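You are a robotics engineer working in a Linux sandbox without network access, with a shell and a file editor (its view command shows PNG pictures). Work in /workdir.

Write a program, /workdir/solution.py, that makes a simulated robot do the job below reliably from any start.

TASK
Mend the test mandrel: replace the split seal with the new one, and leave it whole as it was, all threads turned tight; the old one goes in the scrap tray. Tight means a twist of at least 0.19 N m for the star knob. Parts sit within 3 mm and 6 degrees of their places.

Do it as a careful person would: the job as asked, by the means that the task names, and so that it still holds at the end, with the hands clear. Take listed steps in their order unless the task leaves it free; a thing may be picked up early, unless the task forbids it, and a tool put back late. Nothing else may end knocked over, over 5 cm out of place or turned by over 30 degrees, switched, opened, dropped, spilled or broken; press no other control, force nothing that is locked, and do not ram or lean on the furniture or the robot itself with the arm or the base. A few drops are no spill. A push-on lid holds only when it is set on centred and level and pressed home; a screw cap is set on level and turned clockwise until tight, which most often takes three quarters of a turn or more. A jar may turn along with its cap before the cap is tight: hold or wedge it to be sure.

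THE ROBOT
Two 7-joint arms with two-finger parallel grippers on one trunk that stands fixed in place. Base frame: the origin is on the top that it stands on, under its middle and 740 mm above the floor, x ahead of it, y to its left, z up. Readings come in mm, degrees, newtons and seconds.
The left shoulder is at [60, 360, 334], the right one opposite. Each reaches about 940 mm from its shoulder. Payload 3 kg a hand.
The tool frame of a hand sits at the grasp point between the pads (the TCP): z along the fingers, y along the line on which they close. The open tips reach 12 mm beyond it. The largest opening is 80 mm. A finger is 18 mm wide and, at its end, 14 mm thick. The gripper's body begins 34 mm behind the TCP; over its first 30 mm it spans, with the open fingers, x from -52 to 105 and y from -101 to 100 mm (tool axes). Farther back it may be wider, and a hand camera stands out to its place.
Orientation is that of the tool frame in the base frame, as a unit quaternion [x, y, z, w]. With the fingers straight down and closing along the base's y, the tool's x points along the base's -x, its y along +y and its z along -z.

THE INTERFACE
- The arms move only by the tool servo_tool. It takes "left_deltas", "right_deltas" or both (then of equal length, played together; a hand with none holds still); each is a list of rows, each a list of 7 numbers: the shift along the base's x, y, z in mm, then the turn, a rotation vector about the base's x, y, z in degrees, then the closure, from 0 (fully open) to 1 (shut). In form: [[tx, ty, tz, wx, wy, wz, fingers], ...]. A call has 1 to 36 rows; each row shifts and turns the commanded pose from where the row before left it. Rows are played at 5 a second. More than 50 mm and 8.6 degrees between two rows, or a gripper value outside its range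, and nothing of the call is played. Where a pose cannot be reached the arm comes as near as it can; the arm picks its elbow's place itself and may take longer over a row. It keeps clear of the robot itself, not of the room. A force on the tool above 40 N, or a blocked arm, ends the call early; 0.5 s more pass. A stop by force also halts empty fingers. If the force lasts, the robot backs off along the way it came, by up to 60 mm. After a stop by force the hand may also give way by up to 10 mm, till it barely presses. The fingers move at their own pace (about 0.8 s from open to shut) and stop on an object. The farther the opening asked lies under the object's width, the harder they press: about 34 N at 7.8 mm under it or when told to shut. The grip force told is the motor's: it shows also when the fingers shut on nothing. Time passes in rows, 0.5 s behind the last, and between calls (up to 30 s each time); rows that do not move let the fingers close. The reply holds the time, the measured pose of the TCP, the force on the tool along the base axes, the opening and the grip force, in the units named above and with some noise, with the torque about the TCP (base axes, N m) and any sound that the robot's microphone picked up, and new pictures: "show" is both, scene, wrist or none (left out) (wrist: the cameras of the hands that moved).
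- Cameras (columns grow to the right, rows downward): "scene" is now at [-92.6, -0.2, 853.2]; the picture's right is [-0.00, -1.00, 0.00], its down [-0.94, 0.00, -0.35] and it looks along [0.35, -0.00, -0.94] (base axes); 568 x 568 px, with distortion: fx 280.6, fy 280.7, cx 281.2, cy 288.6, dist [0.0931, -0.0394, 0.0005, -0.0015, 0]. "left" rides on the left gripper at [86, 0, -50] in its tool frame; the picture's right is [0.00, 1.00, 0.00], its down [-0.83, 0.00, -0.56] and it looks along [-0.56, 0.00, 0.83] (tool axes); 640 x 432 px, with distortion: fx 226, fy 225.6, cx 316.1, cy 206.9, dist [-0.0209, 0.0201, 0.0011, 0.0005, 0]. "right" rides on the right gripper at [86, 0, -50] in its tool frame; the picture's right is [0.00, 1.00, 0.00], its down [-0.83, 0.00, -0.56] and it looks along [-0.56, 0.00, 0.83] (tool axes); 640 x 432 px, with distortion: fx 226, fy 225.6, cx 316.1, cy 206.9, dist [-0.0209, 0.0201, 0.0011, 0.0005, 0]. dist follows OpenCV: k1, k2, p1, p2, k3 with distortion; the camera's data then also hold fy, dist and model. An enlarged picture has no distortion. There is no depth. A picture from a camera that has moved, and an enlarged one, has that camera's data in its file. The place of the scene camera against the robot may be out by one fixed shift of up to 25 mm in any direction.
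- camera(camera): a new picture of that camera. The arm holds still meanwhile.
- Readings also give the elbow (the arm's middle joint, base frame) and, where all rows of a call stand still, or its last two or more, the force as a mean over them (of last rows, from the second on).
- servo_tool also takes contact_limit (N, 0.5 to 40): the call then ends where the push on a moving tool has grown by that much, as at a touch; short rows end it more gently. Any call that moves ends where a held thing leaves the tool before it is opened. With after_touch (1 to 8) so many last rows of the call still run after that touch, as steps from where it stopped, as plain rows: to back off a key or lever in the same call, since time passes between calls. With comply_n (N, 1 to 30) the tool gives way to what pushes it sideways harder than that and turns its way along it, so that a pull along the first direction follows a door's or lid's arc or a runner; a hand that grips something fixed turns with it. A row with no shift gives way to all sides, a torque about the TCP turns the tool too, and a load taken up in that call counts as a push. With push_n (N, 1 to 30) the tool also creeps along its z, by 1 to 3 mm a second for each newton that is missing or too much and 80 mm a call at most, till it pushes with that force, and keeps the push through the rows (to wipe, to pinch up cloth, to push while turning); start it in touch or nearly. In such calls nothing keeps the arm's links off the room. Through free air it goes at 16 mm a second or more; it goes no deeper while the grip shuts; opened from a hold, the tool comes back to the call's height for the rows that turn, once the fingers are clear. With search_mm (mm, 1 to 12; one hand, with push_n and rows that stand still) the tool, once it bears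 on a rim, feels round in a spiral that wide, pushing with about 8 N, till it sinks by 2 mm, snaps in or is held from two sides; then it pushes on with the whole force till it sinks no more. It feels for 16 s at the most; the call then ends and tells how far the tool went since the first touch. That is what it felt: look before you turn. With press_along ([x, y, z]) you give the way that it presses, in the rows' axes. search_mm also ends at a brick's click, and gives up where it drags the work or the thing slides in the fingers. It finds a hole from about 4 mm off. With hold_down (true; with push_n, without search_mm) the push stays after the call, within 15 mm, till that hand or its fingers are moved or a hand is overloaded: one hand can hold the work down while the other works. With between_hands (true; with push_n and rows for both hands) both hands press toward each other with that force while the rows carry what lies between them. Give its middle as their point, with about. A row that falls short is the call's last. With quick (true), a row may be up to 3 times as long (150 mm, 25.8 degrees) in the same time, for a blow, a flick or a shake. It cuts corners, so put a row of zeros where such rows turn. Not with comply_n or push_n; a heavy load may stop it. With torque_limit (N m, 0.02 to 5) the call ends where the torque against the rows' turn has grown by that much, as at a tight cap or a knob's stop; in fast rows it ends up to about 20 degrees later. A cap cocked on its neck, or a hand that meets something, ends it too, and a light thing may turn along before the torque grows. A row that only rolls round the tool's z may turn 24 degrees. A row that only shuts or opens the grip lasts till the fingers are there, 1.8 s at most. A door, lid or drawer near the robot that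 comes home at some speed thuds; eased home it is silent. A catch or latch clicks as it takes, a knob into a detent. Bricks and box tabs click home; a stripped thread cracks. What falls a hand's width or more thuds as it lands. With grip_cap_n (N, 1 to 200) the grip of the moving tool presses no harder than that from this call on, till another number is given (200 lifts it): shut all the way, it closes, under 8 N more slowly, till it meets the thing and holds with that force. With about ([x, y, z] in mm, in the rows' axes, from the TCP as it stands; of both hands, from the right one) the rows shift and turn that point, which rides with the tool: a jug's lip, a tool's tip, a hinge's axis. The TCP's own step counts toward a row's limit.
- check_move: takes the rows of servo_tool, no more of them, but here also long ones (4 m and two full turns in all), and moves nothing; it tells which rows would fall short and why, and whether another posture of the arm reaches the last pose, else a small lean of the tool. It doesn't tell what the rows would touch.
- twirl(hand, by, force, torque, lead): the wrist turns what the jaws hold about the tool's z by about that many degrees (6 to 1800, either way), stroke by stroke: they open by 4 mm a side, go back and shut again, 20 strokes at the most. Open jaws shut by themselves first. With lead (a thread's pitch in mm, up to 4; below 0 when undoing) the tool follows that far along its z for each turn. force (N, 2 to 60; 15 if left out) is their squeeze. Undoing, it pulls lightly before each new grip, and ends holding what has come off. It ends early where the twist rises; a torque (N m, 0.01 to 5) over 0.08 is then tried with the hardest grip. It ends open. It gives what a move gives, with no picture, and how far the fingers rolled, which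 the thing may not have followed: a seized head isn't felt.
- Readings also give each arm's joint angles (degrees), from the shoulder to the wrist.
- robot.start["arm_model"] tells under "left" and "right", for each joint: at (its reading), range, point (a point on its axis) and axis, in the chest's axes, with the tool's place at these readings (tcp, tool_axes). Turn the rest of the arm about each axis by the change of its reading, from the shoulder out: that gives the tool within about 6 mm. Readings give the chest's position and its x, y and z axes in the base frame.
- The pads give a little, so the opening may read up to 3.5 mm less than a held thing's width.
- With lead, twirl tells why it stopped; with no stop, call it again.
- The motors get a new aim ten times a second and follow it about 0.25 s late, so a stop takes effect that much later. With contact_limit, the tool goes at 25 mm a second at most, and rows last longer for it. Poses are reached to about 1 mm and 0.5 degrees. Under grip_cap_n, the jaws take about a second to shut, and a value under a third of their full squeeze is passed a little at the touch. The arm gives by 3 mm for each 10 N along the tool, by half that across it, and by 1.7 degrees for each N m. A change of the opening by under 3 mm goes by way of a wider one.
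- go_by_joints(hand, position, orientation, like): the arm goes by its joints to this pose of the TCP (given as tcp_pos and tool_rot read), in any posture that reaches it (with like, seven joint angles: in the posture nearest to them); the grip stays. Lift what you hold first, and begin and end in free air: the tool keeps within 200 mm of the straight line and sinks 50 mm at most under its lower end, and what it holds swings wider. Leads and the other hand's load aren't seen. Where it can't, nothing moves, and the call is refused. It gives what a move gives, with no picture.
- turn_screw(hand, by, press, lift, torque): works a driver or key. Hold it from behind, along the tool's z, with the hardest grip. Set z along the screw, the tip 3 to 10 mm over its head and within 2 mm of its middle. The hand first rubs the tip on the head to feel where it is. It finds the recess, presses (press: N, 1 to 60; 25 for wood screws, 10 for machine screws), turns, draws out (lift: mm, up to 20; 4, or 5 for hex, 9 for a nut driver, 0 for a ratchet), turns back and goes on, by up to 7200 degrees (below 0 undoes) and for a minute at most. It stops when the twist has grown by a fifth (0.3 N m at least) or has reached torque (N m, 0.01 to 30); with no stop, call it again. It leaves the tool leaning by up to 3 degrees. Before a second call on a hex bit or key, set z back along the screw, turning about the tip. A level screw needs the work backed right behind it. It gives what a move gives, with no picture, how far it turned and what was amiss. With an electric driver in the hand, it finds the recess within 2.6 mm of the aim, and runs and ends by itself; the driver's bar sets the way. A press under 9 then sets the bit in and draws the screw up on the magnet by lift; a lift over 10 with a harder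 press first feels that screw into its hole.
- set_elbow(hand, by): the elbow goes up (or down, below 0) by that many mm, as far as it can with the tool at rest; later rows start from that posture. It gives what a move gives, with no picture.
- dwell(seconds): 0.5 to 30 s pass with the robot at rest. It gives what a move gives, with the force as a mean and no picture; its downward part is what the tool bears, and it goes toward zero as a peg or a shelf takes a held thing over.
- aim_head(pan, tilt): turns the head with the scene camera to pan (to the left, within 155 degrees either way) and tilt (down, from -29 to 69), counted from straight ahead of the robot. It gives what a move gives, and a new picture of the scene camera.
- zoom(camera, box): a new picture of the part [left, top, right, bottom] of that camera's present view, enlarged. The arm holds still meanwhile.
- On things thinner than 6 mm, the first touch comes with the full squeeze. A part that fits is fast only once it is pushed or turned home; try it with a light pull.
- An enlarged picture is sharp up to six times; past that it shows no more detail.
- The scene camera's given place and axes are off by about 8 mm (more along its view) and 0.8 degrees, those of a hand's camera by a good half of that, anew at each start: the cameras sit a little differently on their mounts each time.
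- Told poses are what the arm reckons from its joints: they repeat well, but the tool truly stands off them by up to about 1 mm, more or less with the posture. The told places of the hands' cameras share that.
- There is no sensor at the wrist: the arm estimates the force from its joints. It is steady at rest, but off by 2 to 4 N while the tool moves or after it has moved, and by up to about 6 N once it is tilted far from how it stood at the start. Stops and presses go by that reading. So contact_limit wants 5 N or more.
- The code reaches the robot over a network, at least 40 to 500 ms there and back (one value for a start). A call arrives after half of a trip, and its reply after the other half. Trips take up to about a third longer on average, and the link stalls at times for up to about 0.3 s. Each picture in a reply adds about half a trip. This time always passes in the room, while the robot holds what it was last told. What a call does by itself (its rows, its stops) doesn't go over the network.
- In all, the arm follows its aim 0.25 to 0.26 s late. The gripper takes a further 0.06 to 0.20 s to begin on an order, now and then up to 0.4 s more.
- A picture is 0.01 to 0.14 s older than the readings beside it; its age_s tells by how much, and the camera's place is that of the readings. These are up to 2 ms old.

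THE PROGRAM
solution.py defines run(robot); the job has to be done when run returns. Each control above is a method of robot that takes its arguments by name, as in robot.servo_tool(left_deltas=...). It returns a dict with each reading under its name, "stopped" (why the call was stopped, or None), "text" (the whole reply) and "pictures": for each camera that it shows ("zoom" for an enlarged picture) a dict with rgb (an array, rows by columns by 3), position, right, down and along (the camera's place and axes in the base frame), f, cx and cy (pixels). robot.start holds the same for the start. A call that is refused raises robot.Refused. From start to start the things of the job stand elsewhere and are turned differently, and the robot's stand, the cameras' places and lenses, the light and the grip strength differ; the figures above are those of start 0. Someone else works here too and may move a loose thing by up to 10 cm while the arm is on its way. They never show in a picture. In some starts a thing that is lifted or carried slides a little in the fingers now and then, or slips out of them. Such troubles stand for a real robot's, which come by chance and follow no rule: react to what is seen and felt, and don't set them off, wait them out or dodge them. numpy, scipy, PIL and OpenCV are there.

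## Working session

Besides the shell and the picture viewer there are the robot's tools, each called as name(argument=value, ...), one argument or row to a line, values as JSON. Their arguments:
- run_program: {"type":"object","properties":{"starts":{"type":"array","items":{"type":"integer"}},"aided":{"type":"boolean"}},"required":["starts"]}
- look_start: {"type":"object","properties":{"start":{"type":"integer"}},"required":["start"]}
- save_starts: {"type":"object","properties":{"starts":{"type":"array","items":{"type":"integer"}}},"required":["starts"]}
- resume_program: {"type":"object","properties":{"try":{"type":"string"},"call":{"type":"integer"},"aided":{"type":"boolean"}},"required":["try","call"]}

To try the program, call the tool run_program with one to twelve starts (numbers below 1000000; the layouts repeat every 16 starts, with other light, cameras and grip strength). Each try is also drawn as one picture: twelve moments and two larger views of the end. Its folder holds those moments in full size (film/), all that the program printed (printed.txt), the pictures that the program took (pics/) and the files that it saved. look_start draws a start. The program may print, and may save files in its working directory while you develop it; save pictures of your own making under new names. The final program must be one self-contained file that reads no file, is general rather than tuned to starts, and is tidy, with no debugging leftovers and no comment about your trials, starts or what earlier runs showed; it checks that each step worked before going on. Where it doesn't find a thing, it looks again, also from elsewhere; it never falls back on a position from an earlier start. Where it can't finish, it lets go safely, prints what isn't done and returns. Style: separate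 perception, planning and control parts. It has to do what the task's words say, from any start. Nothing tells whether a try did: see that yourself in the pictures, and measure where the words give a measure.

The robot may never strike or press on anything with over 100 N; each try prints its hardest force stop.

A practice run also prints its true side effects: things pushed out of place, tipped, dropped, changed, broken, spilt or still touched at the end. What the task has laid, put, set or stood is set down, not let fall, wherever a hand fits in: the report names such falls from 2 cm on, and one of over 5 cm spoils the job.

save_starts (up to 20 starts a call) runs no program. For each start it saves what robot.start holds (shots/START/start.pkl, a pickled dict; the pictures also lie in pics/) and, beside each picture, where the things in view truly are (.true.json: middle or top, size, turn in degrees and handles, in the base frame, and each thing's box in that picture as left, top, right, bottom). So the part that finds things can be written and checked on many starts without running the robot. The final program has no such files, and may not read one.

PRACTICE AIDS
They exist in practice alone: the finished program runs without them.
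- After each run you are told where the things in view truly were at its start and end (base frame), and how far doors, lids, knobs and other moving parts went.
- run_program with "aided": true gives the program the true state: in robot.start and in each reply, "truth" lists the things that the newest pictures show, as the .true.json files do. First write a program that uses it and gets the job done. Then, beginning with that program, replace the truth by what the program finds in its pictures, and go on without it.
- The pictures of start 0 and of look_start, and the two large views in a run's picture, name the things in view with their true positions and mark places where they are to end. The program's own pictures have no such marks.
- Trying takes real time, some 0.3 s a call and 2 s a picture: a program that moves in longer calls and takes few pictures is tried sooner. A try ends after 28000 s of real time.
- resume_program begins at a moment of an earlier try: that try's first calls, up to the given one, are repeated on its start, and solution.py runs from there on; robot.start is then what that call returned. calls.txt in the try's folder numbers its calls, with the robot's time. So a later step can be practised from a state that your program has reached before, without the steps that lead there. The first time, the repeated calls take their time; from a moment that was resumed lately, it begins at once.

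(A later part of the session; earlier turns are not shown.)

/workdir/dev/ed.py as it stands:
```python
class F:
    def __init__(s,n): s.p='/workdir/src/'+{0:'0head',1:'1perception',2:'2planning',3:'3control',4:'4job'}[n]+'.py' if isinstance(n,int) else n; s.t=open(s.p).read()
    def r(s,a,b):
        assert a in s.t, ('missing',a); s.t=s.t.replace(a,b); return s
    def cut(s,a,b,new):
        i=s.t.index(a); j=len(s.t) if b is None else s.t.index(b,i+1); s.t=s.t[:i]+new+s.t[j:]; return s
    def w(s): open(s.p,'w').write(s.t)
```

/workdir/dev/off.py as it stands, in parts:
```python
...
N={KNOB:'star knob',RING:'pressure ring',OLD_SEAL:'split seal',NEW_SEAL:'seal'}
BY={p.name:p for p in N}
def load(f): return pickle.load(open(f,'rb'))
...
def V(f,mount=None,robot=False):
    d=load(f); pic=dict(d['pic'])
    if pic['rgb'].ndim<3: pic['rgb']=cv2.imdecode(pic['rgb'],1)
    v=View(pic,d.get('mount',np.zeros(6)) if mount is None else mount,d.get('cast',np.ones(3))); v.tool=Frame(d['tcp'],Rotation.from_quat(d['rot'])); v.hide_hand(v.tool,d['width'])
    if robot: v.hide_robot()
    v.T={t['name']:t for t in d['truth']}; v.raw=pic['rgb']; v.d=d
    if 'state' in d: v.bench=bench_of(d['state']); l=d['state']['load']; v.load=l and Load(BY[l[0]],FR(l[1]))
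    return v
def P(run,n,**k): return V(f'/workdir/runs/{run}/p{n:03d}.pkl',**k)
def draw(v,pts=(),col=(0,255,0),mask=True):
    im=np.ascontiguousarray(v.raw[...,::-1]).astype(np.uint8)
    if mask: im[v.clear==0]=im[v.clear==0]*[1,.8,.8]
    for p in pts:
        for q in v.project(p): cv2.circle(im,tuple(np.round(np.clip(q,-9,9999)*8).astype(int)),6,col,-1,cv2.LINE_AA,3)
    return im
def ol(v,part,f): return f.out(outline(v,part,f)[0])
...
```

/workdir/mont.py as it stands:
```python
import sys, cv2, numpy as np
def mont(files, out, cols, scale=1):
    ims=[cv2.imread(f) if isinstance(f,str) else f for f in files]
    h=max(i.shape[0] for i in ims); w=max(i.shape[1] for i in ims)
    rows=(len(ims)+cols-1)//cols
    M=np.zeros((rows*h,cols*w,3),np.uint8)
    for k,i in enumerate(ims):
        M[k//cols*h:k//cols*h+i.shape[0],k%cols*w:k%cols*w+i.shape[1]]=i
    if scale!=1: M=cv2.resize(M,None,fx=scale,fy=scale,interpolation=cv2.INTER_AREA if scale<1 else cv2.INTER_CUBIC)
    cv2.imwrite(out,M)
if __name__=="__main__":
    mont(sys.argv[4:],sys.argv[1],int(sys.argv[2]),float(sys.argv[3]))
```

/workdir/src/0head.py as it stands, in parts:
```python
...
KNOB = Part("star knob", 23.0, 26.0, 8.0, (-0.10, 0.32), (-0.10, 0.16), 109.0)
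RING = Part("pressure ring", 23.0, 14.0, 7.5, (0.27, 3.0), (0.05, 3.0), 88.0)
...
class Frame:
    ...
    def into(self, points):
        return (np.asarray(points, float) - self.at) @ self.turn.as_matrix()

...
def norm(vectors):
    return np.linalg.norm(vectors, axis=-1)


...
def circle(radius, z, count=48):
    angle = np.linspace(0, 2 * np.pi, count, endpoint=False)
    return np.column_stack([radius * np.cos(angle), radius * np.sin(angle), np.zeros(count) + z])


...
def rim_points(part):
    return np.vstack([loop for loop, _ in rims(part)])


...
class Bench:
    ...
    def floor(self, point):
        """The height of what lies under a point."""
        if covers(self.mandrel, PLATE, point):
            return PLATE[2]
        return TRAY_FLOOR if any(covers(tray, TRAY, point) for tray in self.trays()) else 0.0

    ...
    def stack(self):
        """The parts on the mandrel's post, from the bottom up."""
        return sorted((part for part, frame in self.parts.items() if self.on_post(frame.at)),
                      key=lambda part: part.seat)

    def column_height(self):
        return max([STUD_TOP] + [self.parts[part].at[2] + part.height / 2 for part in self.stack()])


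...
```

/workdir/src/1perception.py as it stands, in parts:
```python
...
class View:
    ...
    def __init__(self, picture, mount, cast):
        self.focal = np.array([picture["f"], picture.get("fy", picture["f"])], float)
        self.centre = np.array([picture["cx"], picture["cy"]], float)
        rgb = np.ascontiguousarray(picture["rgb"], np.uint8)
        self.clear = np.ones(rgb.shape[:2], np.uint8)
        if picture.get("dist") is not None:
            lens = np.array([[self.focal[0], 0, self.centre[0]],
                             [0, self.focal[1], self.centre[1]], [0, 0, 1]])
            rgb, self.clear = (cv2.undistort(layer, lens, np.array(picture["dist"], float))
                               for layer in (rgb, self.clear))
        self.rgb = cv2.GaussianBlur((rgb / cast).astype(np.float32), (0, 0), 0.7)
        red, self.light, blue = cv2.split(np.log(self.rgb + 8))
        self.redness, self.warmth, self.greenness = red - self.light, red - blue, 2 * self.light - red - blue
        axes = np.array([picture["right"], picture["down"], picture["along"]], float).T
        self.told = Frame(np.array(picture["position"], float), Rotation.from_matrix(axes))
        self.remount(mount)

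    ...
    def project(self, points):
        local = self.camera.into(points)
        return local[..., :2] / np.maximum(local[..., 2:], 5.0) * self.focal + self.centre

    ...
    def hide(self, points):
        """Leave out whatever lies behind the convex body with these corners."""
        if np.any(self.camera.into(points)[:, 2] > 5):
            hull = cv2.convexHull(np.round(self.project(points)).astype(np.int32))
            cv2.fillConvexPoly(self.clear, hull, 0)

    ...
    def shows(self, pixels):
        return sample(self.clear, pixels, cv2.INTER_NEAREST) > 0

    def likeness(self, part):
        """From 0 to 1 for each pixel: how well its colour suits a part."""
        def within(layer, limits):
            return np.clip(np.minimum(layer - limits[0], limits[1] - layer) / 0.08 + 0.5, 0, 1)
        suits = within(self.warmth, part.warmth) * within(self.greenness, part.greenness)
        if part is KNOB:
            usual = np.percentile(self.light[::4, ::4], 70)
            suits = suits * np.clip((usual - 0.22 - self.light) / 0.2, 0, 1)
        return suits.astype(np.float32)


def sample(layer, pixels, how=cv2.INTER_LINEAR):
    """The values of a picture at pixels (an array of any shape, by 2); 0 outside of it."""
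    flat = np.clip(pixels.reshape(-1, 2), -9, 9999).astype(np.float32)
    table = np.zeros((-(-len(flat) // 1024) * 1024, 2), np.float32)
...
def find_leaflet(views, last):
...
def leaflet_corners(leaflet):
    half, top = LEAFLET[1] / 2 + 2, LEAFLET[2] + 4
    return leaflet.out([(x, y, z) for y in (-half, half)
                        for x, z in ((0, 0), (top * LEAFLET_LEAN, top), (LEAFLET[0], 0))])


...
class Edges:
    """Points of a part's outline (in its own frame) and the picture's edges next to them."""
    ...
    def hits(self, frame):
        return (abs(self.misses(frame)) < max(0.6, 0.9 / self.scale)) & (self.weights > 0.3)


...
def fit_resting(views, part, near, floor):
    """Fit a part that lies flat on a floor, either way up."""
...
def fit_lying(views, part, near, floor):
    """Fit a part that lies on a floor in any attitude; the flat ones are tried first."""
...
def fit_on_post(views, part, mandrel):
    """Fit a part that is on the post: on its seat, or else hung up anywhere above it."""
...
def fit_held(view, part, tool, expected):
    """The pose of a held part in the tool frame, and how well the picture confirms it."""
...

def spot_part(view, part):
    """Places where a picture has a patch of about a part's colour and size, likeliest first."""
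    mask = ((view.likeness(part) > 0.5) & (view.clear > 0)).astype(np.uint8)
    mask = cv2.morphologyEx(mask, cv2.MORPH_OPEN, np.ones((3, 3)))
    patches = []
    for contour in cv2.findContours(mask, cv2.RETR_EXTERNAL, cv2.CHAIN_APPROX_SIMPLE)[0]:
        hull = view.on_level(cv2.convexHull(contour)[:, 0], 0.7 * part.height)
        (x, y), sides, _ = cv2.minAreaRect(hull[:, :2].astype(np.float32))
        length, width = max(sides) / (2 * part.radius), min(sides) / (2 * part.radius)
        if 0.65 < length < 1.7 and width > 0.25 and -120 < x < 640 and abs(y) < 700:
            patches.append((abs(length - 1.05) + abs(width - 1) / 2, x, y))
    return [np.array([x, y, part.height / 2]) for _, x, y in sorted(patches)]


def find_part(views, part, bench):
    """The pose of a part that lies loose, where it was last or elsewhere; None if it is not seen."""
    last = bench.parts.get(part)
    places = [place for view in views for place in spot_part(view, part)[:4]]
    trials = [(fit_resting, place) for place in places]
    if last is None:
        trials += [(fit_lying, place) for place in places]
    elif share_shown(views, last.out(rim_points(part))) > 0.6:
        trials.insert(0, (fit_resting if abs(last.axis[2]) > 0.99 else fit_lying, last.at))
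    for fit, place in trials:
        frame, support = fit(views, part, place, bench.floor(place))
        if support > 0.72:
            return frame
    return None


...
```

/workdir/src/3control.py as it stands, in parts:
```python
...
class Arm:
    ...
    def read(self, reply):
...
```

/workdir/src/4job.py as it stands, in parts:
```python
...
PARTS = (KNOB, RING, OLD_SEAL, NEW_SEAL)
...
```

View /workdir/pics/m.png

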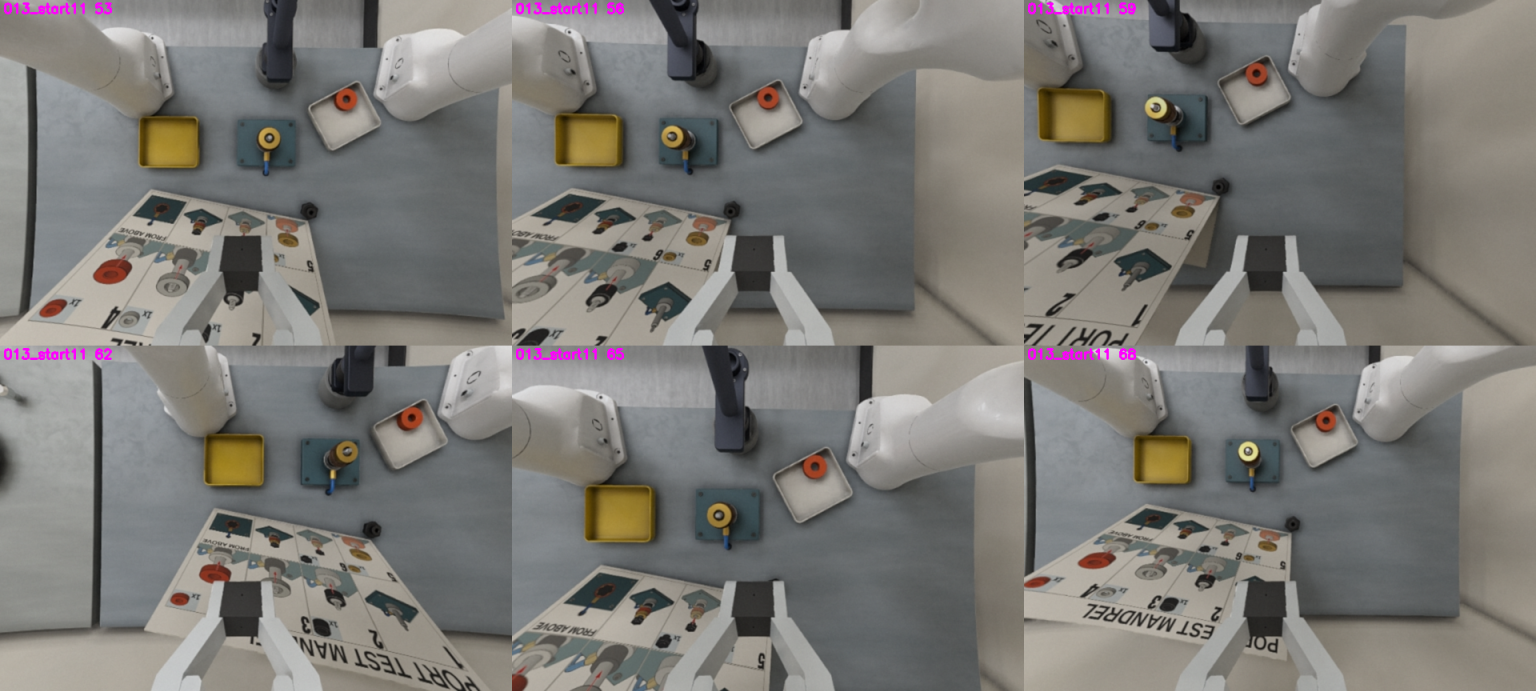

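```bash
cd /workdir && cp -r src src_v1 && python3 - <<'E'
exec(open('dev/ed.py').read())
f=F(1)
f.r('''        self.rgb = cv2.GaussianBlur((rgb / cast)''','''        self.glare = np.clip((rgb[..., :2].min(-1) - 236.0) / 10, 0, 1)
        self.rgb = cv2.GaussianBlur((rgb / cast)''')
f.r('''            suits = suits * np.clip((usual - 0.22 - self.light) / 0.2, 0, 1)
        return suits.astype(np.float32)
''','''            suits = suits * np.clip((usual - 0.22 - self.light) / 0.2, 0, 1)
        return (np.maximum(suits, self.glare) if part is RING else suits).astype(np.float32)

    def mark(self, part):
        """A layer in which a part stands out from what it lies on by about 1."""
        return -self.light / 0.6 if part is KNOB else self.likeness(part)
''')
f.cut('def spot_part','def find_part','''def spot_part(view, part, count=4):
    """Places on the table where a patch of a part's colour and size stands out, likeliest first."""
    step = 3.0
    grid = np.stack(np.meshgrid(np.arange(-150, 670, step), np.arange(-750, 750, step), 0.7 * part.height), -1)[:, :, 0]
    pixels = view.project(grid)
    shown = view.shows(pixels) & (view.camera.into(grid)[..., 2] > 20)
    radii = np.hypot(*np.meshgrid(*[np.arange(-15, 16) * step / part.radius] * 2))

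    def mean_over(layer, low, high):
        kernel = ((radii >= low) & (radii < high)).astype(np.float32)
        total, share = (cv2.filter2D(values.astype(np.float32), -1, kernel / kernel.sum())
                        for values in (sample(layer, pixels) * shown, shown))
        return np.where(share > 0.45, total / np.maximum(share, 0.45), np.nan)

    mark = view.mark(part)
    score = np.nan_to_num((mean_over(mark, 0.4, 0.95) - mean_over(mark, 1.2, 1.65))
                          * mean_over(view.likeness(part), 0.4, 0.95))
    places = []
    while len(places) < count and score.max() > 0.15:
        best = grid[np.unravel_index(score.argmax(), score.shape)]
        places.append(np.append(best[:2], score.max()))
        score[norm(grid - best) < 1.6 * part.radius] = 0
    return places


''')
f.w()
E
cat > dev/r1.py <<'E'
# spot regression on wide pictures
exec(open('/workdir/dev/off.py').read())
import os
runs=sys.argv[1:]
for run in runs:
  for f in sorted(glob.glob(f'/workdir/runs/{run}/p*.pkl')):
    d=load(f)
    if d['pic'].get('dist') is None or d['state']['mandrel'] is None or d['tcp'][2]<300 or not np.any(d['mount']): continue
    if run=='013_start11' and int(f[-7:-4])>70: continue
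    v=V(f,robot=True); b=v.bench
    lf=b.leaflet or find_leaflet([v],None)
    if lf: v.hide(leaflet_corners(lf))
    v.hide(b.mandrel.out(np.vstack([circle(28, 30), circle(26, b.column_height())])))
    out=[]
    for part in PARTS:
        t=v.T.get(N[part]); t=None if t is None or t['centre'][2]>50 else np.array(t['centre'])
        pl=spot_part(v,part)
        out.append(part.name[:4]+('*' if t is not None else '')+':'+' '.join(('[%.2f]' if t is not None and norm((p-t)[:2])<12 else '%.2f')%p[2] for p in pl))
    print(run[4:],f[-7:-4],' | '.join(out))
E
python3 dev/r1.py 013_start0 013_start2 013_start4 013_start11 013_start12 013_start13
```

```text
start0 019 star:0.90 0.68 0.49 0.41 | pres:0.50 0.49 0.49 0.48 | spli: | new *:[0.99]
start0 022 star:0.52 0.47 0.43 0.30 | pres:0.49 0.49 0.49 0.47 | spli: | new *:[0.96]
start2 019 star:0.90 0.68 0.65 0.39 | pres:0.50 0.49 0.49 0.48 | spli: | new *:[0.98]
start2 022 star:0.52 0.48 0.44 0.24 | pres:0.51 0.49 0.47 0.47 | spli: | new *:[0.99]
start2 083 star*:[1.03] 0.87 0.66 0.64 | pres*:[0.99] 0.50 0.49 0.48 | spli: | new *:[0.98]
start2 086 star*:[0.98] 0.53 0.46 0.33 | pres*:[1.00] 0.50 0.48 0.48 | spli: | new *:[0.99]
start2 099 star*:[1.01] 0.86 0.71 0.69 | pres*:[1.00] 0.50 0.49 0.49 | spli: | new *:[0.98]
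start2 102 star*:[0.97] 0.52 0.45 0.41 | pres*:[1.00] 0.50 0.49 0.48 | spli: | new *:[0.99]
start2 115 star*:[1.03] 0.84 0.65 0.46 | pres*:[0.99] 0.49 0.48 0.48 | spli: | new *:[1.00]
start2 119 star*:[0.99] 0.53 0.44 0.33 | pres*:[1.00] 0.50 0.48 0.48 | spli: | new *:[0.97]
start2 149 star*:[1.03] 0.89 0.73 0.64 | pres*:[0.99] 0.49 0.49 0.48 | spli: | new *:[0.99]
start2 152 star*:[1.00] 0.53 0.44 0.36 | pres*:[1.00] 0.49 0.49 0.49 | spli: | new *:[0.97]
start4 019 star:0.96 0.93 0.72 0.58 | pres:0.50 0.48 0.48 0.47 | spli: | new *:[1.00]
start4 022 star:0.64 0.46 0.36 0.33 | pres:0.49 0.49 0.48 0.47 | spli: | new *:[0.95]
start11 019 star:1.10 0.89 0.70 0.50 | pres:0.49 0.47 0.47 0.29 | spli: | new *:[0.98]
start11 022 star:0.42 0.37 0.29 0.26 | pres:0.48 0.48 0.46 0.31 | spli: | new *:[0.98]
start11 053 star*:[1.35] 1.10 0.88 0.51 | pres:0.49 0.48 0.47 0.29 | spli: | new *:[0.99]
start11 056 star*:[1.23] 0.39 0.27 0.25 | pres:0.48 0.47 0.47 0.31 | spli: | new *:[0.99]
start11 059 star*:[1.28] 0.42 0.32 0.29 | pres:0.48 0.48 0.45 0.31 | spli: | new *:[0.97]
start11 062 star*:1.59 1.55 0.45 0.40 | pres:0.49 0.49 0.48 0.29 | spli: | new *:[0.97]
start11 065 star*:0.43 0.38 0.33 0.24 | pres:0.49 0.48 0.47 0.30 | spli: | new *:[1.00]
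start11 068 star*:[1.16] 0.89 0.78 0.69 | pres:0.48 0.48 0.46 0.29 | spli: | new *:[1.00]
start12 019 star:1.02 0.92 0.64 0.48 | pres:0.49 0.48 0.46 0.29 | spli: | new *:[0.99]
start12 022 star:0.52 0.45 0.35 0.34 | pres:0.48 0.47 0.46 0.29 | spli: | new *:[0.97]
start13 019 star:0.90 0.41 0.40 0.35 | pres:0.50 0.50 0.50 0.48 | spli: | new *:[1.00]
start13 022 star:0.45 0.35 0.24 0.18 | pres:0.50 0.49 0.49 0.48 | spli: | new *:[0.99]
```

```bash
cd /workdir && python3 - <<'E'
exec(open('dev/ed.py').read())
f=F(1)
f.cut('def spot_part','def find_part','''def spot_part(view, part):
    """Places on the table where a patch of a part's colour and size stands out, with their scores."""
    step = 3.0
    xs, ys = np.meshgrid(np.arange(-150, 670, step), np.arange(-750, 750, step))
    grid = np.dstack([xs, ys, np.full(xs.shape, 0.6 * part.height)])
    pixels = view.project(grid)
    shown = (view.shows(pixels) & (view.camera.into(grid)[..., 2] > 20)).astype(np.float32)
    mark, likeness = (sample(layer, pixels) * shown for layer in (view.mark(part), view.likeness(part)))
    across, along = np.meshgrid(*[np.arange(-15, 16) * step / part.radius] * 2)
    radius, sector = np.hypot(across, along), np.arctan2(across, along) // (np.pi / 4) % 4

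    def mean_over(layer, region):
        total, share = (cv2.filter2D(values, -1, region / region.sum()) for values in (layer, shown))
        return np.where(share > 0.45, total / np.maximum(share, 0.45), np.nan)

    body, border = abs(radius - 0.67) < 0.28, abs(radius - 1.42) < 0.23
    beside = np.fmax.reduce([mean_over(mark, border & (sector == k)) for k in range(4)])
    score = np.nan_to_num((mean_over(mark, body) - beside) * mean_over(likeness, body))
    spots = []
    while len(spots) < 4 and score.max() > 0.25:
        spots.append((grid[np.unravel_index(score.argmax(), score.shape)], score.max()))
        score[norm(grid - spots[-1][0]) < 1.6 * part.radius] = 0
    return spots


''')
f.w()
E
cat > dev/r1.py <<'E'
# spot regression on wide pictures
exec(open('/workdir/dev/off.py').read())
import os
runs=sys.argv[1:]
for run in runs:
  for f in sorted(glob.glob(f'/workdir/runs/{run}/p*.pkl')):
    d=load(f)
    if d['pic'].get('dist') is None or d['state']['mandrel'] is None or not np.any(d['mount']): continue
    if run=='013_start11' and int(f[-7:-4])>70: continue
    if run=='013_start2' and 90<int(f[-7:-4])<160: continue
    v=V(f,robot=True); b=v.bench
    lf=b.leaflet or find_leaflet([v],None)
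    if lf: v.hide(leaflet_corners(lf))
    if v.load: v.hide((v.tool * v.load.frame).out(1.2 * rim_points(v.load.part)))
    v.hide(b.mandrel.out(np.vstack([circle(28, 30), circle(26, b.column_height())])))
    out=[]
    for part in PARTS:
        t=v.T.get(N[part]); t=None if t is None or t['centre'][2]>50 else np.array(t['centre'])
        s=''
        for p,sc in spot_part(v,part)[:3]:
            fr,su=fit_resting([v],part,p,b.floor(p))
            s+=(' [%.1f/%.2f]' if t is not None and norm((p-t)[:2])<15 else ' %.1f/%.2f')%(sc,su)
        out.append(part.name[:4]+('*' if t is not None else '')+s)
    print(run[4:],f[-7:-4],int(d['tcp'][2]),' | '.join(out))
E
time python3 dev/r1.py 013_start0 013_start2 013_start11 013_start12
```

```text
start0 019 401 star 1.3/0.32 0.3/0.13 0.3/0.29 | pres 0.5/0.38 0.5/0.35 0.5/0.26 | spli | new * [1.0/0.95]
start0 022 400 star 0.3/0.44 0.3/0.17 | pres 0.5/0.41 0.5/0.36 0.5/0.34 | spli | new * [1.0/0.84]
start0 048 146 star | pres 0.5/0.20 0.5/0.12 0.5/0.30 | spli | new *
start0 069 145 star* [1.0/0.99] 0.5/0.45 | pres 0.5/0.32 0.3/0.17 0.3/0.28 | spli | new *
start0 106 144 star* [0.9/0.89] 0.6/0.35 0.3/0.31 | pres* [1.0/0.96] 0.5/0.23 0.5/0.21 | spli | new *
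start0 124 145 star* 0.4/0.33 0.3/0.49 0.3/0.07 | pres* | spli* | new * [1.0/0.91]
start0 149 145 star* [1.0/0.97] | pres* [1.0/0.79] 0.5/0.30 0.3/0.19 | spli* [0.5/0.72] | new 
start0 170 144 star* [1.0/0.85] | pres 0.5/0.24 0.5/0.31 0.5/0.27 | spli* [1.0/0.58] | new 
start2 019 401 star 0.9/0.38 0.3/0.24 0.3/0.44 | pres 0.5/0.38 0.5/0.27 0.5/0.34 | spli | new * [1.0/1.00]
start2 022 400 star 0.4/0.54 0.4/0.23 | pres 0.5/0.30 0.5/0.38 0.5/0.32 | spli | new * [1.0/0.99]
start2 047 145 star 0.5/0.35 | pres 0.5/0.32 0.4/0.23 | spli | new * [1.0/0.99]
start2 067 145 star* 0.7/0.33 0.5/0.47 0.3/0.50 | pres 0.7/0.43 0.4/0.31 0.3/0.69 | spli | new * [1.0/0.98]
start2 083 399 star* [1.0/1.00] 0.9/0.39 0.4/0.16 | pres* [1.0/0.93] 0.5/0.40 0.5/0.38 | spli | new * [1.0/1.00]
start2 086 399 star* [0.9/0.98] 0.4/0.28 0.4/0.54 | pres* [1.0/1.00] 0.5/0.31 0.5/0.43 | spli | new * [1.0/1.00]
start2 089 143 star* 0.7/0.32 0.3/0.47 | pres* [1.0/0.76] | spli | new * [1.0/0.94]
start2 166 146 star* 1.0/0.59 | pres 0.4/0.06 0.3/0.07 | spli | new * [1.0/0.95]
start2 203 145 star* | pres* 0.5/0.27 0.5/0.31 0.5/0.32 | spli | new *
start11 019 400 star 0.7/0.46 0.5/0.30 0.3/0.47 | pres 0.5/0.40 0.5/0.35 0.4/0.32 | spli | new * [1.0/0.86]
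start11 022 400 star 0.3/0.60 | pres 0.5/0.31 0.5/0.34 0.4/0.42 | spli | new * [1.0/0.84]
start11 053 400 star* [1.3/0.97] 0.7/0.49 0.3/0.35 | pres 0.5/0.39 0.5/0.35 0.5/0.30 | spli | new * [1.0/0.88]
start11 056 399 star* [1.2/0.95] 0.3/0.44 | pres 0.5/0.33 0.5/0.33 0.4/0.45 | spli | new * [1.0/0.89]
start11 059 400 star* [1.3/0.88] 0.3/0.48 | pres 0.5/0.29 0.5/0.20 0.4/0.44 | spli | new * [1.0/0.90]
start11 062 400 star* [1.5/0.93] 1.3/0.53 0.3/0.30 | pres 0.5/0.42 0.5/0.40 0.5/0.35 | spli | new * [0.9/0.88]
start11 065 360 star* 0.5/0.41 0.3/0.41 0.3/0.35 | pres 0.5/0.32 0.5/0.38 0.4/0.41 | spli | new * [1.0/0.91]
start11 068 440 star* [1.1/0.94] 0.6/0.14 0.5/0.23 | pres 0.5/0.08 0.5/0.40 0.4/0.31 | spli | new * [1.0/0.93]
start12 019 400 star 0.5/0.44 0.4/0.38 0.3/0.30 | pres 0.5/0.36 0.5/0.38 0.4/0.40 | spli | new * [1.0/0.96]
start12 022 400 star 0.4/0.41 0.3/0.37 0.3/0.65 | pres 0.5/0.35 0.5/0.35 0.4/0.46 | spli | new * [1.0/0.88]
start12 047 145 star 0.3/0.29 | pres 0.8/0.39 | spli | new *
start12 070 146 star* [1.2/1.00] | pres 0.8/0.54 | spli | new *
start12 108 144 star* | pres* 0.5/0.17 0.5/0.19 0.5/0.25 | spli | new *
start12 128 145 star* 0.3/0.38 | pres* | spli* | new * [1.0/0.97]
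start12 151 144 star* [1.2/1.00] | pres* [1.0/0.84] 0.4/0.28 | spli* | new 
start12 175 143 star* [1.1/0.88] | pres 0.5/0.32 | spli* | new 
real	0m39.977s
user	0m38.178s
sys	0m0.831s
```

```bash
cd /workdir && cat > dev/r2.py <<'E'
exec(open('/workdir/dev/off.py').read())
ims=[]
for run,n in [('013_start2',67),('013_start2',89),('013_start2',166),('013_start0',170),('013_start0',149),('013_start12',70)]:
    v=P(run,n,robot=True); b=v.bench
    v.hide(leaflet_corners(b.leaflet))
    if v.load: v.hide((v.tool * v.load.frame).out(1.2 * rim_points(v.load.part)))
    v.hide(b.mandrel.out(np.vstack([circle(28, 30), circle(26, b.column_height())])))
    pts=[]
    for part in PARTS:
        for p,sc in spot_part(v,part)[:3]:
            fr,su=fit_resting([v],part,p,b.floor(p))
            if su>0.52 or sc>0.65: pts.append(ol(v,part,fr)); print(run,n,part.name,fr.at,round(su,2),v.T.get(N[part],{}).get('centre'))
    ims.append(draw(v,pts))
mont(ims,'/workdir/pics/m.png',3,1.0)
E
python3 dev/r2.py
```

```text
013_start2 67 star knob [315.62  23.57  13.  ] 0.33 [310.0, 10.0, 13.0]
013_start2 67 pressure ring [ 234.87 -241.84    7.  ] 0.43 [301.0, 171.0, 138.0]
013_start2 67 pressure ring [ 240.32 -227.7    11.01] 0.69 [301.0, 171.0, 138.0]
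013_start2 67 new seal [334.75  92.93   8.  ] 0.98 [334.0, 93.0, 8.0]
013_start2 89 star knob [317.24  23.66  13.  ] 0.32 [310.0, 10.0, 13.0]
013_start2 89 pressure ring [303.56 173.59   7.  ] 0.76 [303.0, 174.0, 7.0]
013_start2 89 new seal [334.84  93.39   8.  ] 0.94 [334.0, 93.0, 8.0]
013_start2 166 star knob [314.06  22.99  13.  ] 0.59 [310.0, 10.0, 13.0]
013_start2 166 new seal [348.75 135.66   8.  ] 0.95 [348.0, 136.0, 8.0]
013_start0 170 star knob [252.   -39.99  13.02] 0.85 [252.0, -40.0, 13.0]
013_start0 170 split seal [ 194.68 -167.96   12.01] 0.58 [195.0, -169.0, 12.0]
013_start0 149 star knob [251.82 -39.62  13.03] 0.97 [252.0, -40.0, 13.0]
013_start0 149 pressure ring [161.3  -40.32   7.  ] 0.79 [161.0, -41.0, 7.0]
013_start0 149 split seal [ 193.49 -170.32   12.  ] 0.72 [195.0, -169.0, 12.0]
013_start12 70 star knob [300.39  40.67  13.02] 1.0 [300.0, 39.0, 13.0]
013_start12 70 pressure ring [ 239.88 -211.64   11.  ] 0.54 [318.0, -61.0, 139.0]
```

View /workdir/pics/m.png

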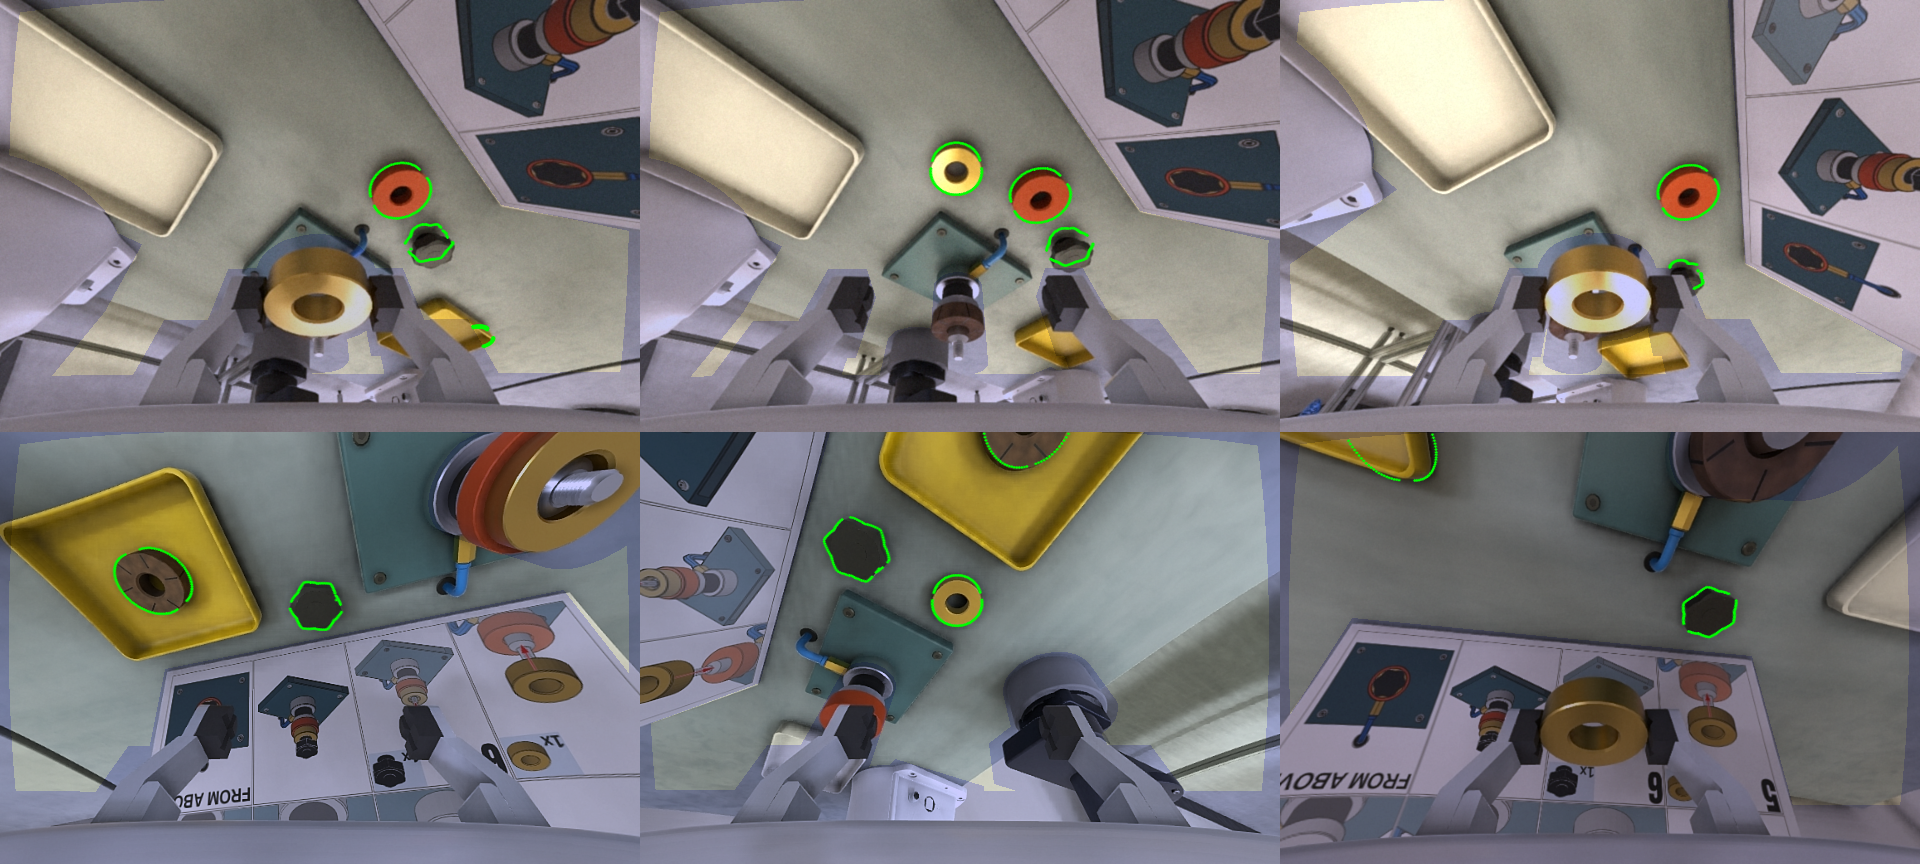

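```bash
cd /workdir && python3 - <<'E'
exec(open('dev/ed.py').read())
f=F(1)
f.r('''    weights: np.ndarray
    scale: float
''','''    weights: np.ndarray
    colour: np.ndarray  # how well what lies just inside of each edge suits the part
    scale: float
''')
f.r("return Edges(view, points, normals, pixels, np.zeros(len(points)), scale)","return Edges(view, points, normals, pixels, *np.zeros((2, len(points))), scale)")
f.r("np.clip(merit[rows, best] / 10, 0, 1), scale)","np.clip(merit[rows, best] / 10, 0, 1), inside[rows, best], scale)")
f.r("merit = step * (0.03 + inside) * (1 - 0.75 * outside)","merit = step * (BASE + inside) * (1 - 0.75 * outside)")
f.r('''    hits = np.concatenate([e.hits(frame) for e in edges])
    return frame, hits.sum() / max(len(hits), 40)
''','''    hits = np.concatenate([e.hits(frame) for e in edges])
    coloured = np.concatenate([e.colour for e in edges]) @ hits
    return frame, min(hits.sum(), 2 * coloured) / max(len(hits), 56)
''')
f.r("def match_edges","BASE = 0.2\ndef match_edges")
f.w()
E
cat > dev/r3.py <<'E'
# zoom regression
exec(open('/workdir/dev/off.py').read())
import re,os
if os.environ.get('BASE'): BASE=float(os.environ['BASE'])
for run in sys.argv[1:]:
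  out=[]
  for l in open(f'/workdir/runs/{run}/log.txt'):
    m=re.match(r'\s*(\d+)\s+\S+ = (fit_held|fit_on_post|fit_lying) \((.*?)\)',l)
    if not m: continue
    n=int(m[1]); f=f'/workdir/runs/{run}/p{n:03d}.pkl'
    if not os.path.exists(f) or load(f)['pic'].get('dist') is not None: continue
    if run=='013_start11' and n>70: continue
    v=V(f); part=BY[m[3]]; b=v.bench; t=v.T.get(N[part]); t=t and np.array(t['centre'])
    if m[2]=='fit_held': fr,s=fit_held(v,part,v.tool,v.load.frame); fr=v.tool*fr
    elif m[2]=='fit_on_post': fr,s=fit_on_post([v],part,b.mandrel)
    else:
        near=b.parts[part].at if part in b.parts else v.tool.at
        fr,s=fit_lying([v],part,near,b.floor(near))
    out.append('%d%s%s %.2f/%s'%(n,m[2][4].upper(),part.name[:2],s,'-' if t is None else '%.1f/%.0f'%(norm(fr.at-t),fr.tilt)))
  print(run,' | '.join(out))
E
(BASE=0.03 python3 dev/r3.py 013_start0 013_start2 013_start4 013_start11 013_start12 013_start13 > /tmp/a.txt &  BASE=0.2 python3 dev/r3.py 013_start0 013_start2 013_start4 013_start11 013_start12 013_start13 > /tmp/b.txt; wait); cat /tmp/a.txt; echo; cat /tmp/b.txt;  python3 dev/r1.py 013_start2 013_start11
```

```text
013_start0 26Ost 0.97/0.8/0 | 50Hst 0.87/1.0/0 | 56Lst 0.97/0.1/0 | 60Opr 1.00/0.5/0 | 71Hpr 0.94/1.2/0 | 77Lpr 1.00/0.3/0 | 97Osp 0.92/1.0/0 | 108Hsp 0.99/0.9/0 | 114Lsp 0.80/0.7/0 | 126Lne 1.00/0.7/0 | 136Hne 0.99/0.8/0 | 146One 0.93/0.6/0 | 151Lpr 1.00/0.4/0 | 160Hpr 0.96/1.2/0 | 167Opr 0.77/0.9/0 | 172Lst 0.97/0.1/0 | 182Hst 0.98/1.1/0 | 200Ost 0.96/0.6/0
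013_start2 26Ost 0.98/0.8/0 | 49Hst 0.95/0.6/0 | 55Lst 1.00/0.7/0 | 59Opr 1.00/0.9/0 | 69Hpr 0.97/1.0/0 | 75Lpr 1.00/1.4/0 | 80Opr 0.13/165.6/0 | 91Lpr 0.99/1.0/0 | 96Opr 0.13/164.8/0 | 107Lpr 1.00/1.1/0 | 112Opr 0.17/165.3/0 | 124Lpr 1.00/1.3/0 | 135Hpr 0.99/1.4/0 | 141Lpr 1.00/0.8/0 | 146Opr 0.20/173.3/0 | 157Lpr 0.98/0.9/0 | 168Hpr 0.99/1.1/0 | 174Lpr 0.99/1.3/0 | 195Osp 0.94/0.4/0 | 205Hsp 0.92/0.8/0 | 211Lsp 0.73/0.6/0
013_start4 26Ost 0.97/1.6/0 | 50Hst 0.96/1.3/0 | 56Lst 0.89/1.3/0 | 60Opr 1.00/1.7/0 | 72Hpr 0.97/1.2/0 | 78Lpr 1.00/1.6/0 | 82Osp 0.84/1.3/0 | 92Hsp 0.97/1.4/0 | 98Lsp 0.91/1.5/0 | 103Lne 1.00/1.2/0 | 112Hne 0.96/1.7/0 | 122One 0.93/1.4/0 | 127Lpr 1.00/1.5/0 | 136Hpr 0.96/1.4/0 | 142Opr 0.77/1.4/0 | 147Lst 0.88/1.0/0 | 156Hst 1.00/1.4/0 | 174Ost 0.92/1.5/0
013_start11 26Ost 0.93/1.2/0 | 50Ost 0.20/230.3/0
013_start12 26Ost 0.96/1.5/0 | 49Hst 0.96/1.4/0 | 55Lst 0.94/1.4/0 | 59Opr 1.00/1.7/0 | 72Hpr 0.97/1.0/0 | 78Lpr 1.00/1.6/0 | 98Osp 0.94/1.0/0 | 110Hsp 0.99/0.8/0 | 116Lsp 0.90/0.2/0 | 130Lne 1.00/1.8/0 | 141Hne 0.96/1.4/0 | 148One 0.90/1.5/0 | 153Lpr 1.00/1.4/0 | 162Hpr 0.94/1.6/0 | 172Opr 0.79/1.2/0 | 177Lst 0.99/1.5/0 | 186Hst 0.95/1.4/0 | 208Ost 0.97/1.4/0
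013_start13 26Ost 0.97/1.0/0 | 49Hst 0.90/0.8/0 | 55Lst 0.96/1.1/0 | 59Opr 0.99/1.2/0 | 69Hpr 0.99/0.9/0 | 75Lpr 1.00/0.5/0 | 96Osp 0.92/0.8/0 | 106Hsp 1.00/1.5/0 | 112Lsp 0.92/0.9/0

013_start0 26Ost 1.00/0.7/0 | 50Hst 0.94/1.0/0 | 56Lst 0.98/0.1/0 | 60Opr 1.00/0.5/0 | 71Hpr 0.94/1.2/0 | 77Lpr 1.00/0.3/0 | 97Osp 0.95/1.0/0 | 108Hsp 0.99/0.9/0 | 114Lsp 1.00/0.7/0 | 126Lne 1.00/0.7/0 | 136Hne 0.99/0.8/0 | 146One 0.94/0.6/0 | 151Lpr 1.00/0.4/0 | 160Hpr 0.96/1.2/0 | 167Opr 0.93/1.0/0 | 172Lst 0.97/0.1/0 | 182Hst 0.98/1.1/0 | 200Ost 0.99/0.6/0
013_start2 26Ost 1.00/0.8/0 | 49Hst 0.96/0.6/1 | 55Lst 1.00/0.7/0 | 59Opr 1.00/0.9/0 | 69Hpr 0.99/1.0/0 | 75Lpr 1.00/1.4/0 | 80Opr 0.21/166.2/0 | 91Lpr 0.99/1.0/0 | 96Opr 0.17/167.2/0 | 107Lpr 1.00/1.1/0 | 112Opr 0.15/167.2/0 | 124Lpr 1.00/1.3/0 | 135Hpr 0.99/1.4/0 | 141Lpr 1.00/0.8/0 | 146Opr 0.19/173.9/0 | 157Lpr 0.98/0.9/0 | 168Hpr 0.99/1.1/0 | 174Lpr 0.99/1.3/0 | 195Osp 0.95/0.4/0 | 205Hsp 0.92/0.8/0 | 211Lsp 1.00/0.7/0
013_start4 26Ost 1.00/1.6/0 | 50Hst 0.99/1.3/0 | 56Lst 0.92/1.3/0 | 60Opr 0.99/1.7/0 | 72Hpr 0.97/1.2/0 | 78Lpr 1.00/1.6/0 | 82Osp 0.86/1.3/0 | 92Hsp 0.97/1.3/0 | 98Lsp 0.99/1.5/0 | 103Lne 1.00/1.2/0 | 112Hne 0.96/1.7/0 | 122One 0.95/1.4/0 | 127Lpr 1.00/1.5/0 | 136Hpr 0.96/1.4/0 | 142Opr 0.92/1.3/0 | 147Lst 0.91/1.0/0 | 156Hst 1.00/1.4/0 | 174Ost 0.95/1.4/0
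013_start11 26Ost 0.98/1.2/0 | 50Ost 0.28/231.1/0
013_start12 26Ost 0.99/1.5/0 | 49Hst 0.94/1.4/0 | 55Lst 0.94/1.4/0 | 59Opr 1.00/1.7/0 | 72Hpr 0.99/1.0/0 | 78Lpr 1.00/1.6/0 | 98Osp 0.94/0.9/0 | 110Hsp 0.99/0.8/0 | 116Lsp 1.00/0.2/0 | 130Lne 1.00/1.8/0 | 141Hne 0.96/1.4/0 | 148One 0.91/1.5/0 | 153Lpr 1.00/1.4/0 | 162Hpr 0.95/1.6/0 | 172Opr 1.00/1.2/0 | 177Lst 1.00/1.5/0 | 186Hst 0.95/1.4/0 | 208Ost 0.97/1.4/0
013_start13 26Ost 1.00/1.0/0 | 49Hst 0.90/0.8/0 | 55Lst 0.96/1.1/0 | 59Opr 0.99/1.2/0 | 69Hpr 0.99/0.9/0 | 75Lpr 1.00/0.5/0 | 96Osp 0.93/0.8/0 | 106Hsp 1.00/1.5/0 | 112Lsp 1.00/1.0/0
start2 019 401 star 0.9/0.49 0.3/0.25 0.3/0.51 | pres 0.5/0.39 0.5/0.28 0.5/0.36 | spli | new * [1.0/1.00]
start2 022 400 star 0.4/0.48 0.4/0.29 | pres 0.5/0.41 0.5/0.17 0.5/0.35 | spli | new * [1.0/0.99]
start2 047 145 star 0.5/0.29 | pres 0.5/0.33 0.4/0.25 | spli | new * [1.0/0.99]
start2 067 145 star* 0.7/0.35 0.5/0.34 0.3/0.32 | pres 0.7/0.32 0.4/0.48 0.3/0.39 | spli | new * [1.0/0.98]
start2 083 399 star* [1.0/1.00] 0.9/0.41 0.4/0.32 | pres* [1.0/0.93] 0.5/0.40 0.5/0.38 | spli | new * [1.0/1.00]
start2 086 399 star* [0.9/0.97] 0.4/0.21 0.4/0.62 | pres* [1.0/1.00] 0.5/0.21 0.5/0.44 | spli | new * [1.0/1.00]
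start2 089 143 star* 0.7/0.38 0.3/0.41 | pres* [1.0/0.76] | spli | new * [1.0/0.94]
start2 166 146 star* 1.0/0.63 | pres 0.4/0.04 0.3/0.07 | spli | new * [1.0/0.95]
start2 203 145 star* | pres* 0.5/0.29 0.5/0.32 0.5/0.35 | spli | new *
start11 019 400 star 0.7/0.48 0.5/0.25 0.3/0.38 | pres 0.5/0.40 0.5/0.35 0.4/0.35 | spli | new * [1.0/0.86]
start11 022 400 star 0.3/0.75 | pres 0.5/0.32 0.5/0.20 0.4/0.42 | spli | new * [1.0/0.85]
start11 053 400 star* [1.3/0.97] 0.7/0.51 0.3/0.34 | pres 0.5/0.40 0.5/0.36 0.5/0.29 | spli | new * [1.0/0.88]
start11 056 399 star* [1.2/0.95] 0.3/0.38 | pres 0.5/0.33 0.5/0.33 0.4/0.45 | spli | new * [1.0/0.88]
start11 059 400 star* [1.3/0.88] 0.3/0.54 | pres 0.5/0.33 0.5/0.28 0.4/0.43 | spli | new * [1.0/0.90]
start11 062 400 star* [1.5/0.92] 1.3/0.59 0.3/0.39 | pres 0.5/0.43 0.5/0.39 0.5/0.35 | spli | new * [0.9/0.89]
start11 065 360 star* 0.5/0.43 0.3/0.45 0.3/0.30 | pres 0.5/0.32 0.5/0.39 0.4/0.43 | spli | new * [1.0/0.91]
start11 068 440 star* [1.1/0.94] 0.6/0.16 0.5/0.18 | pres 0.5/0.15 0.5/0.40 0.4/0.33 | spli | new * [1.0/0.93]
```

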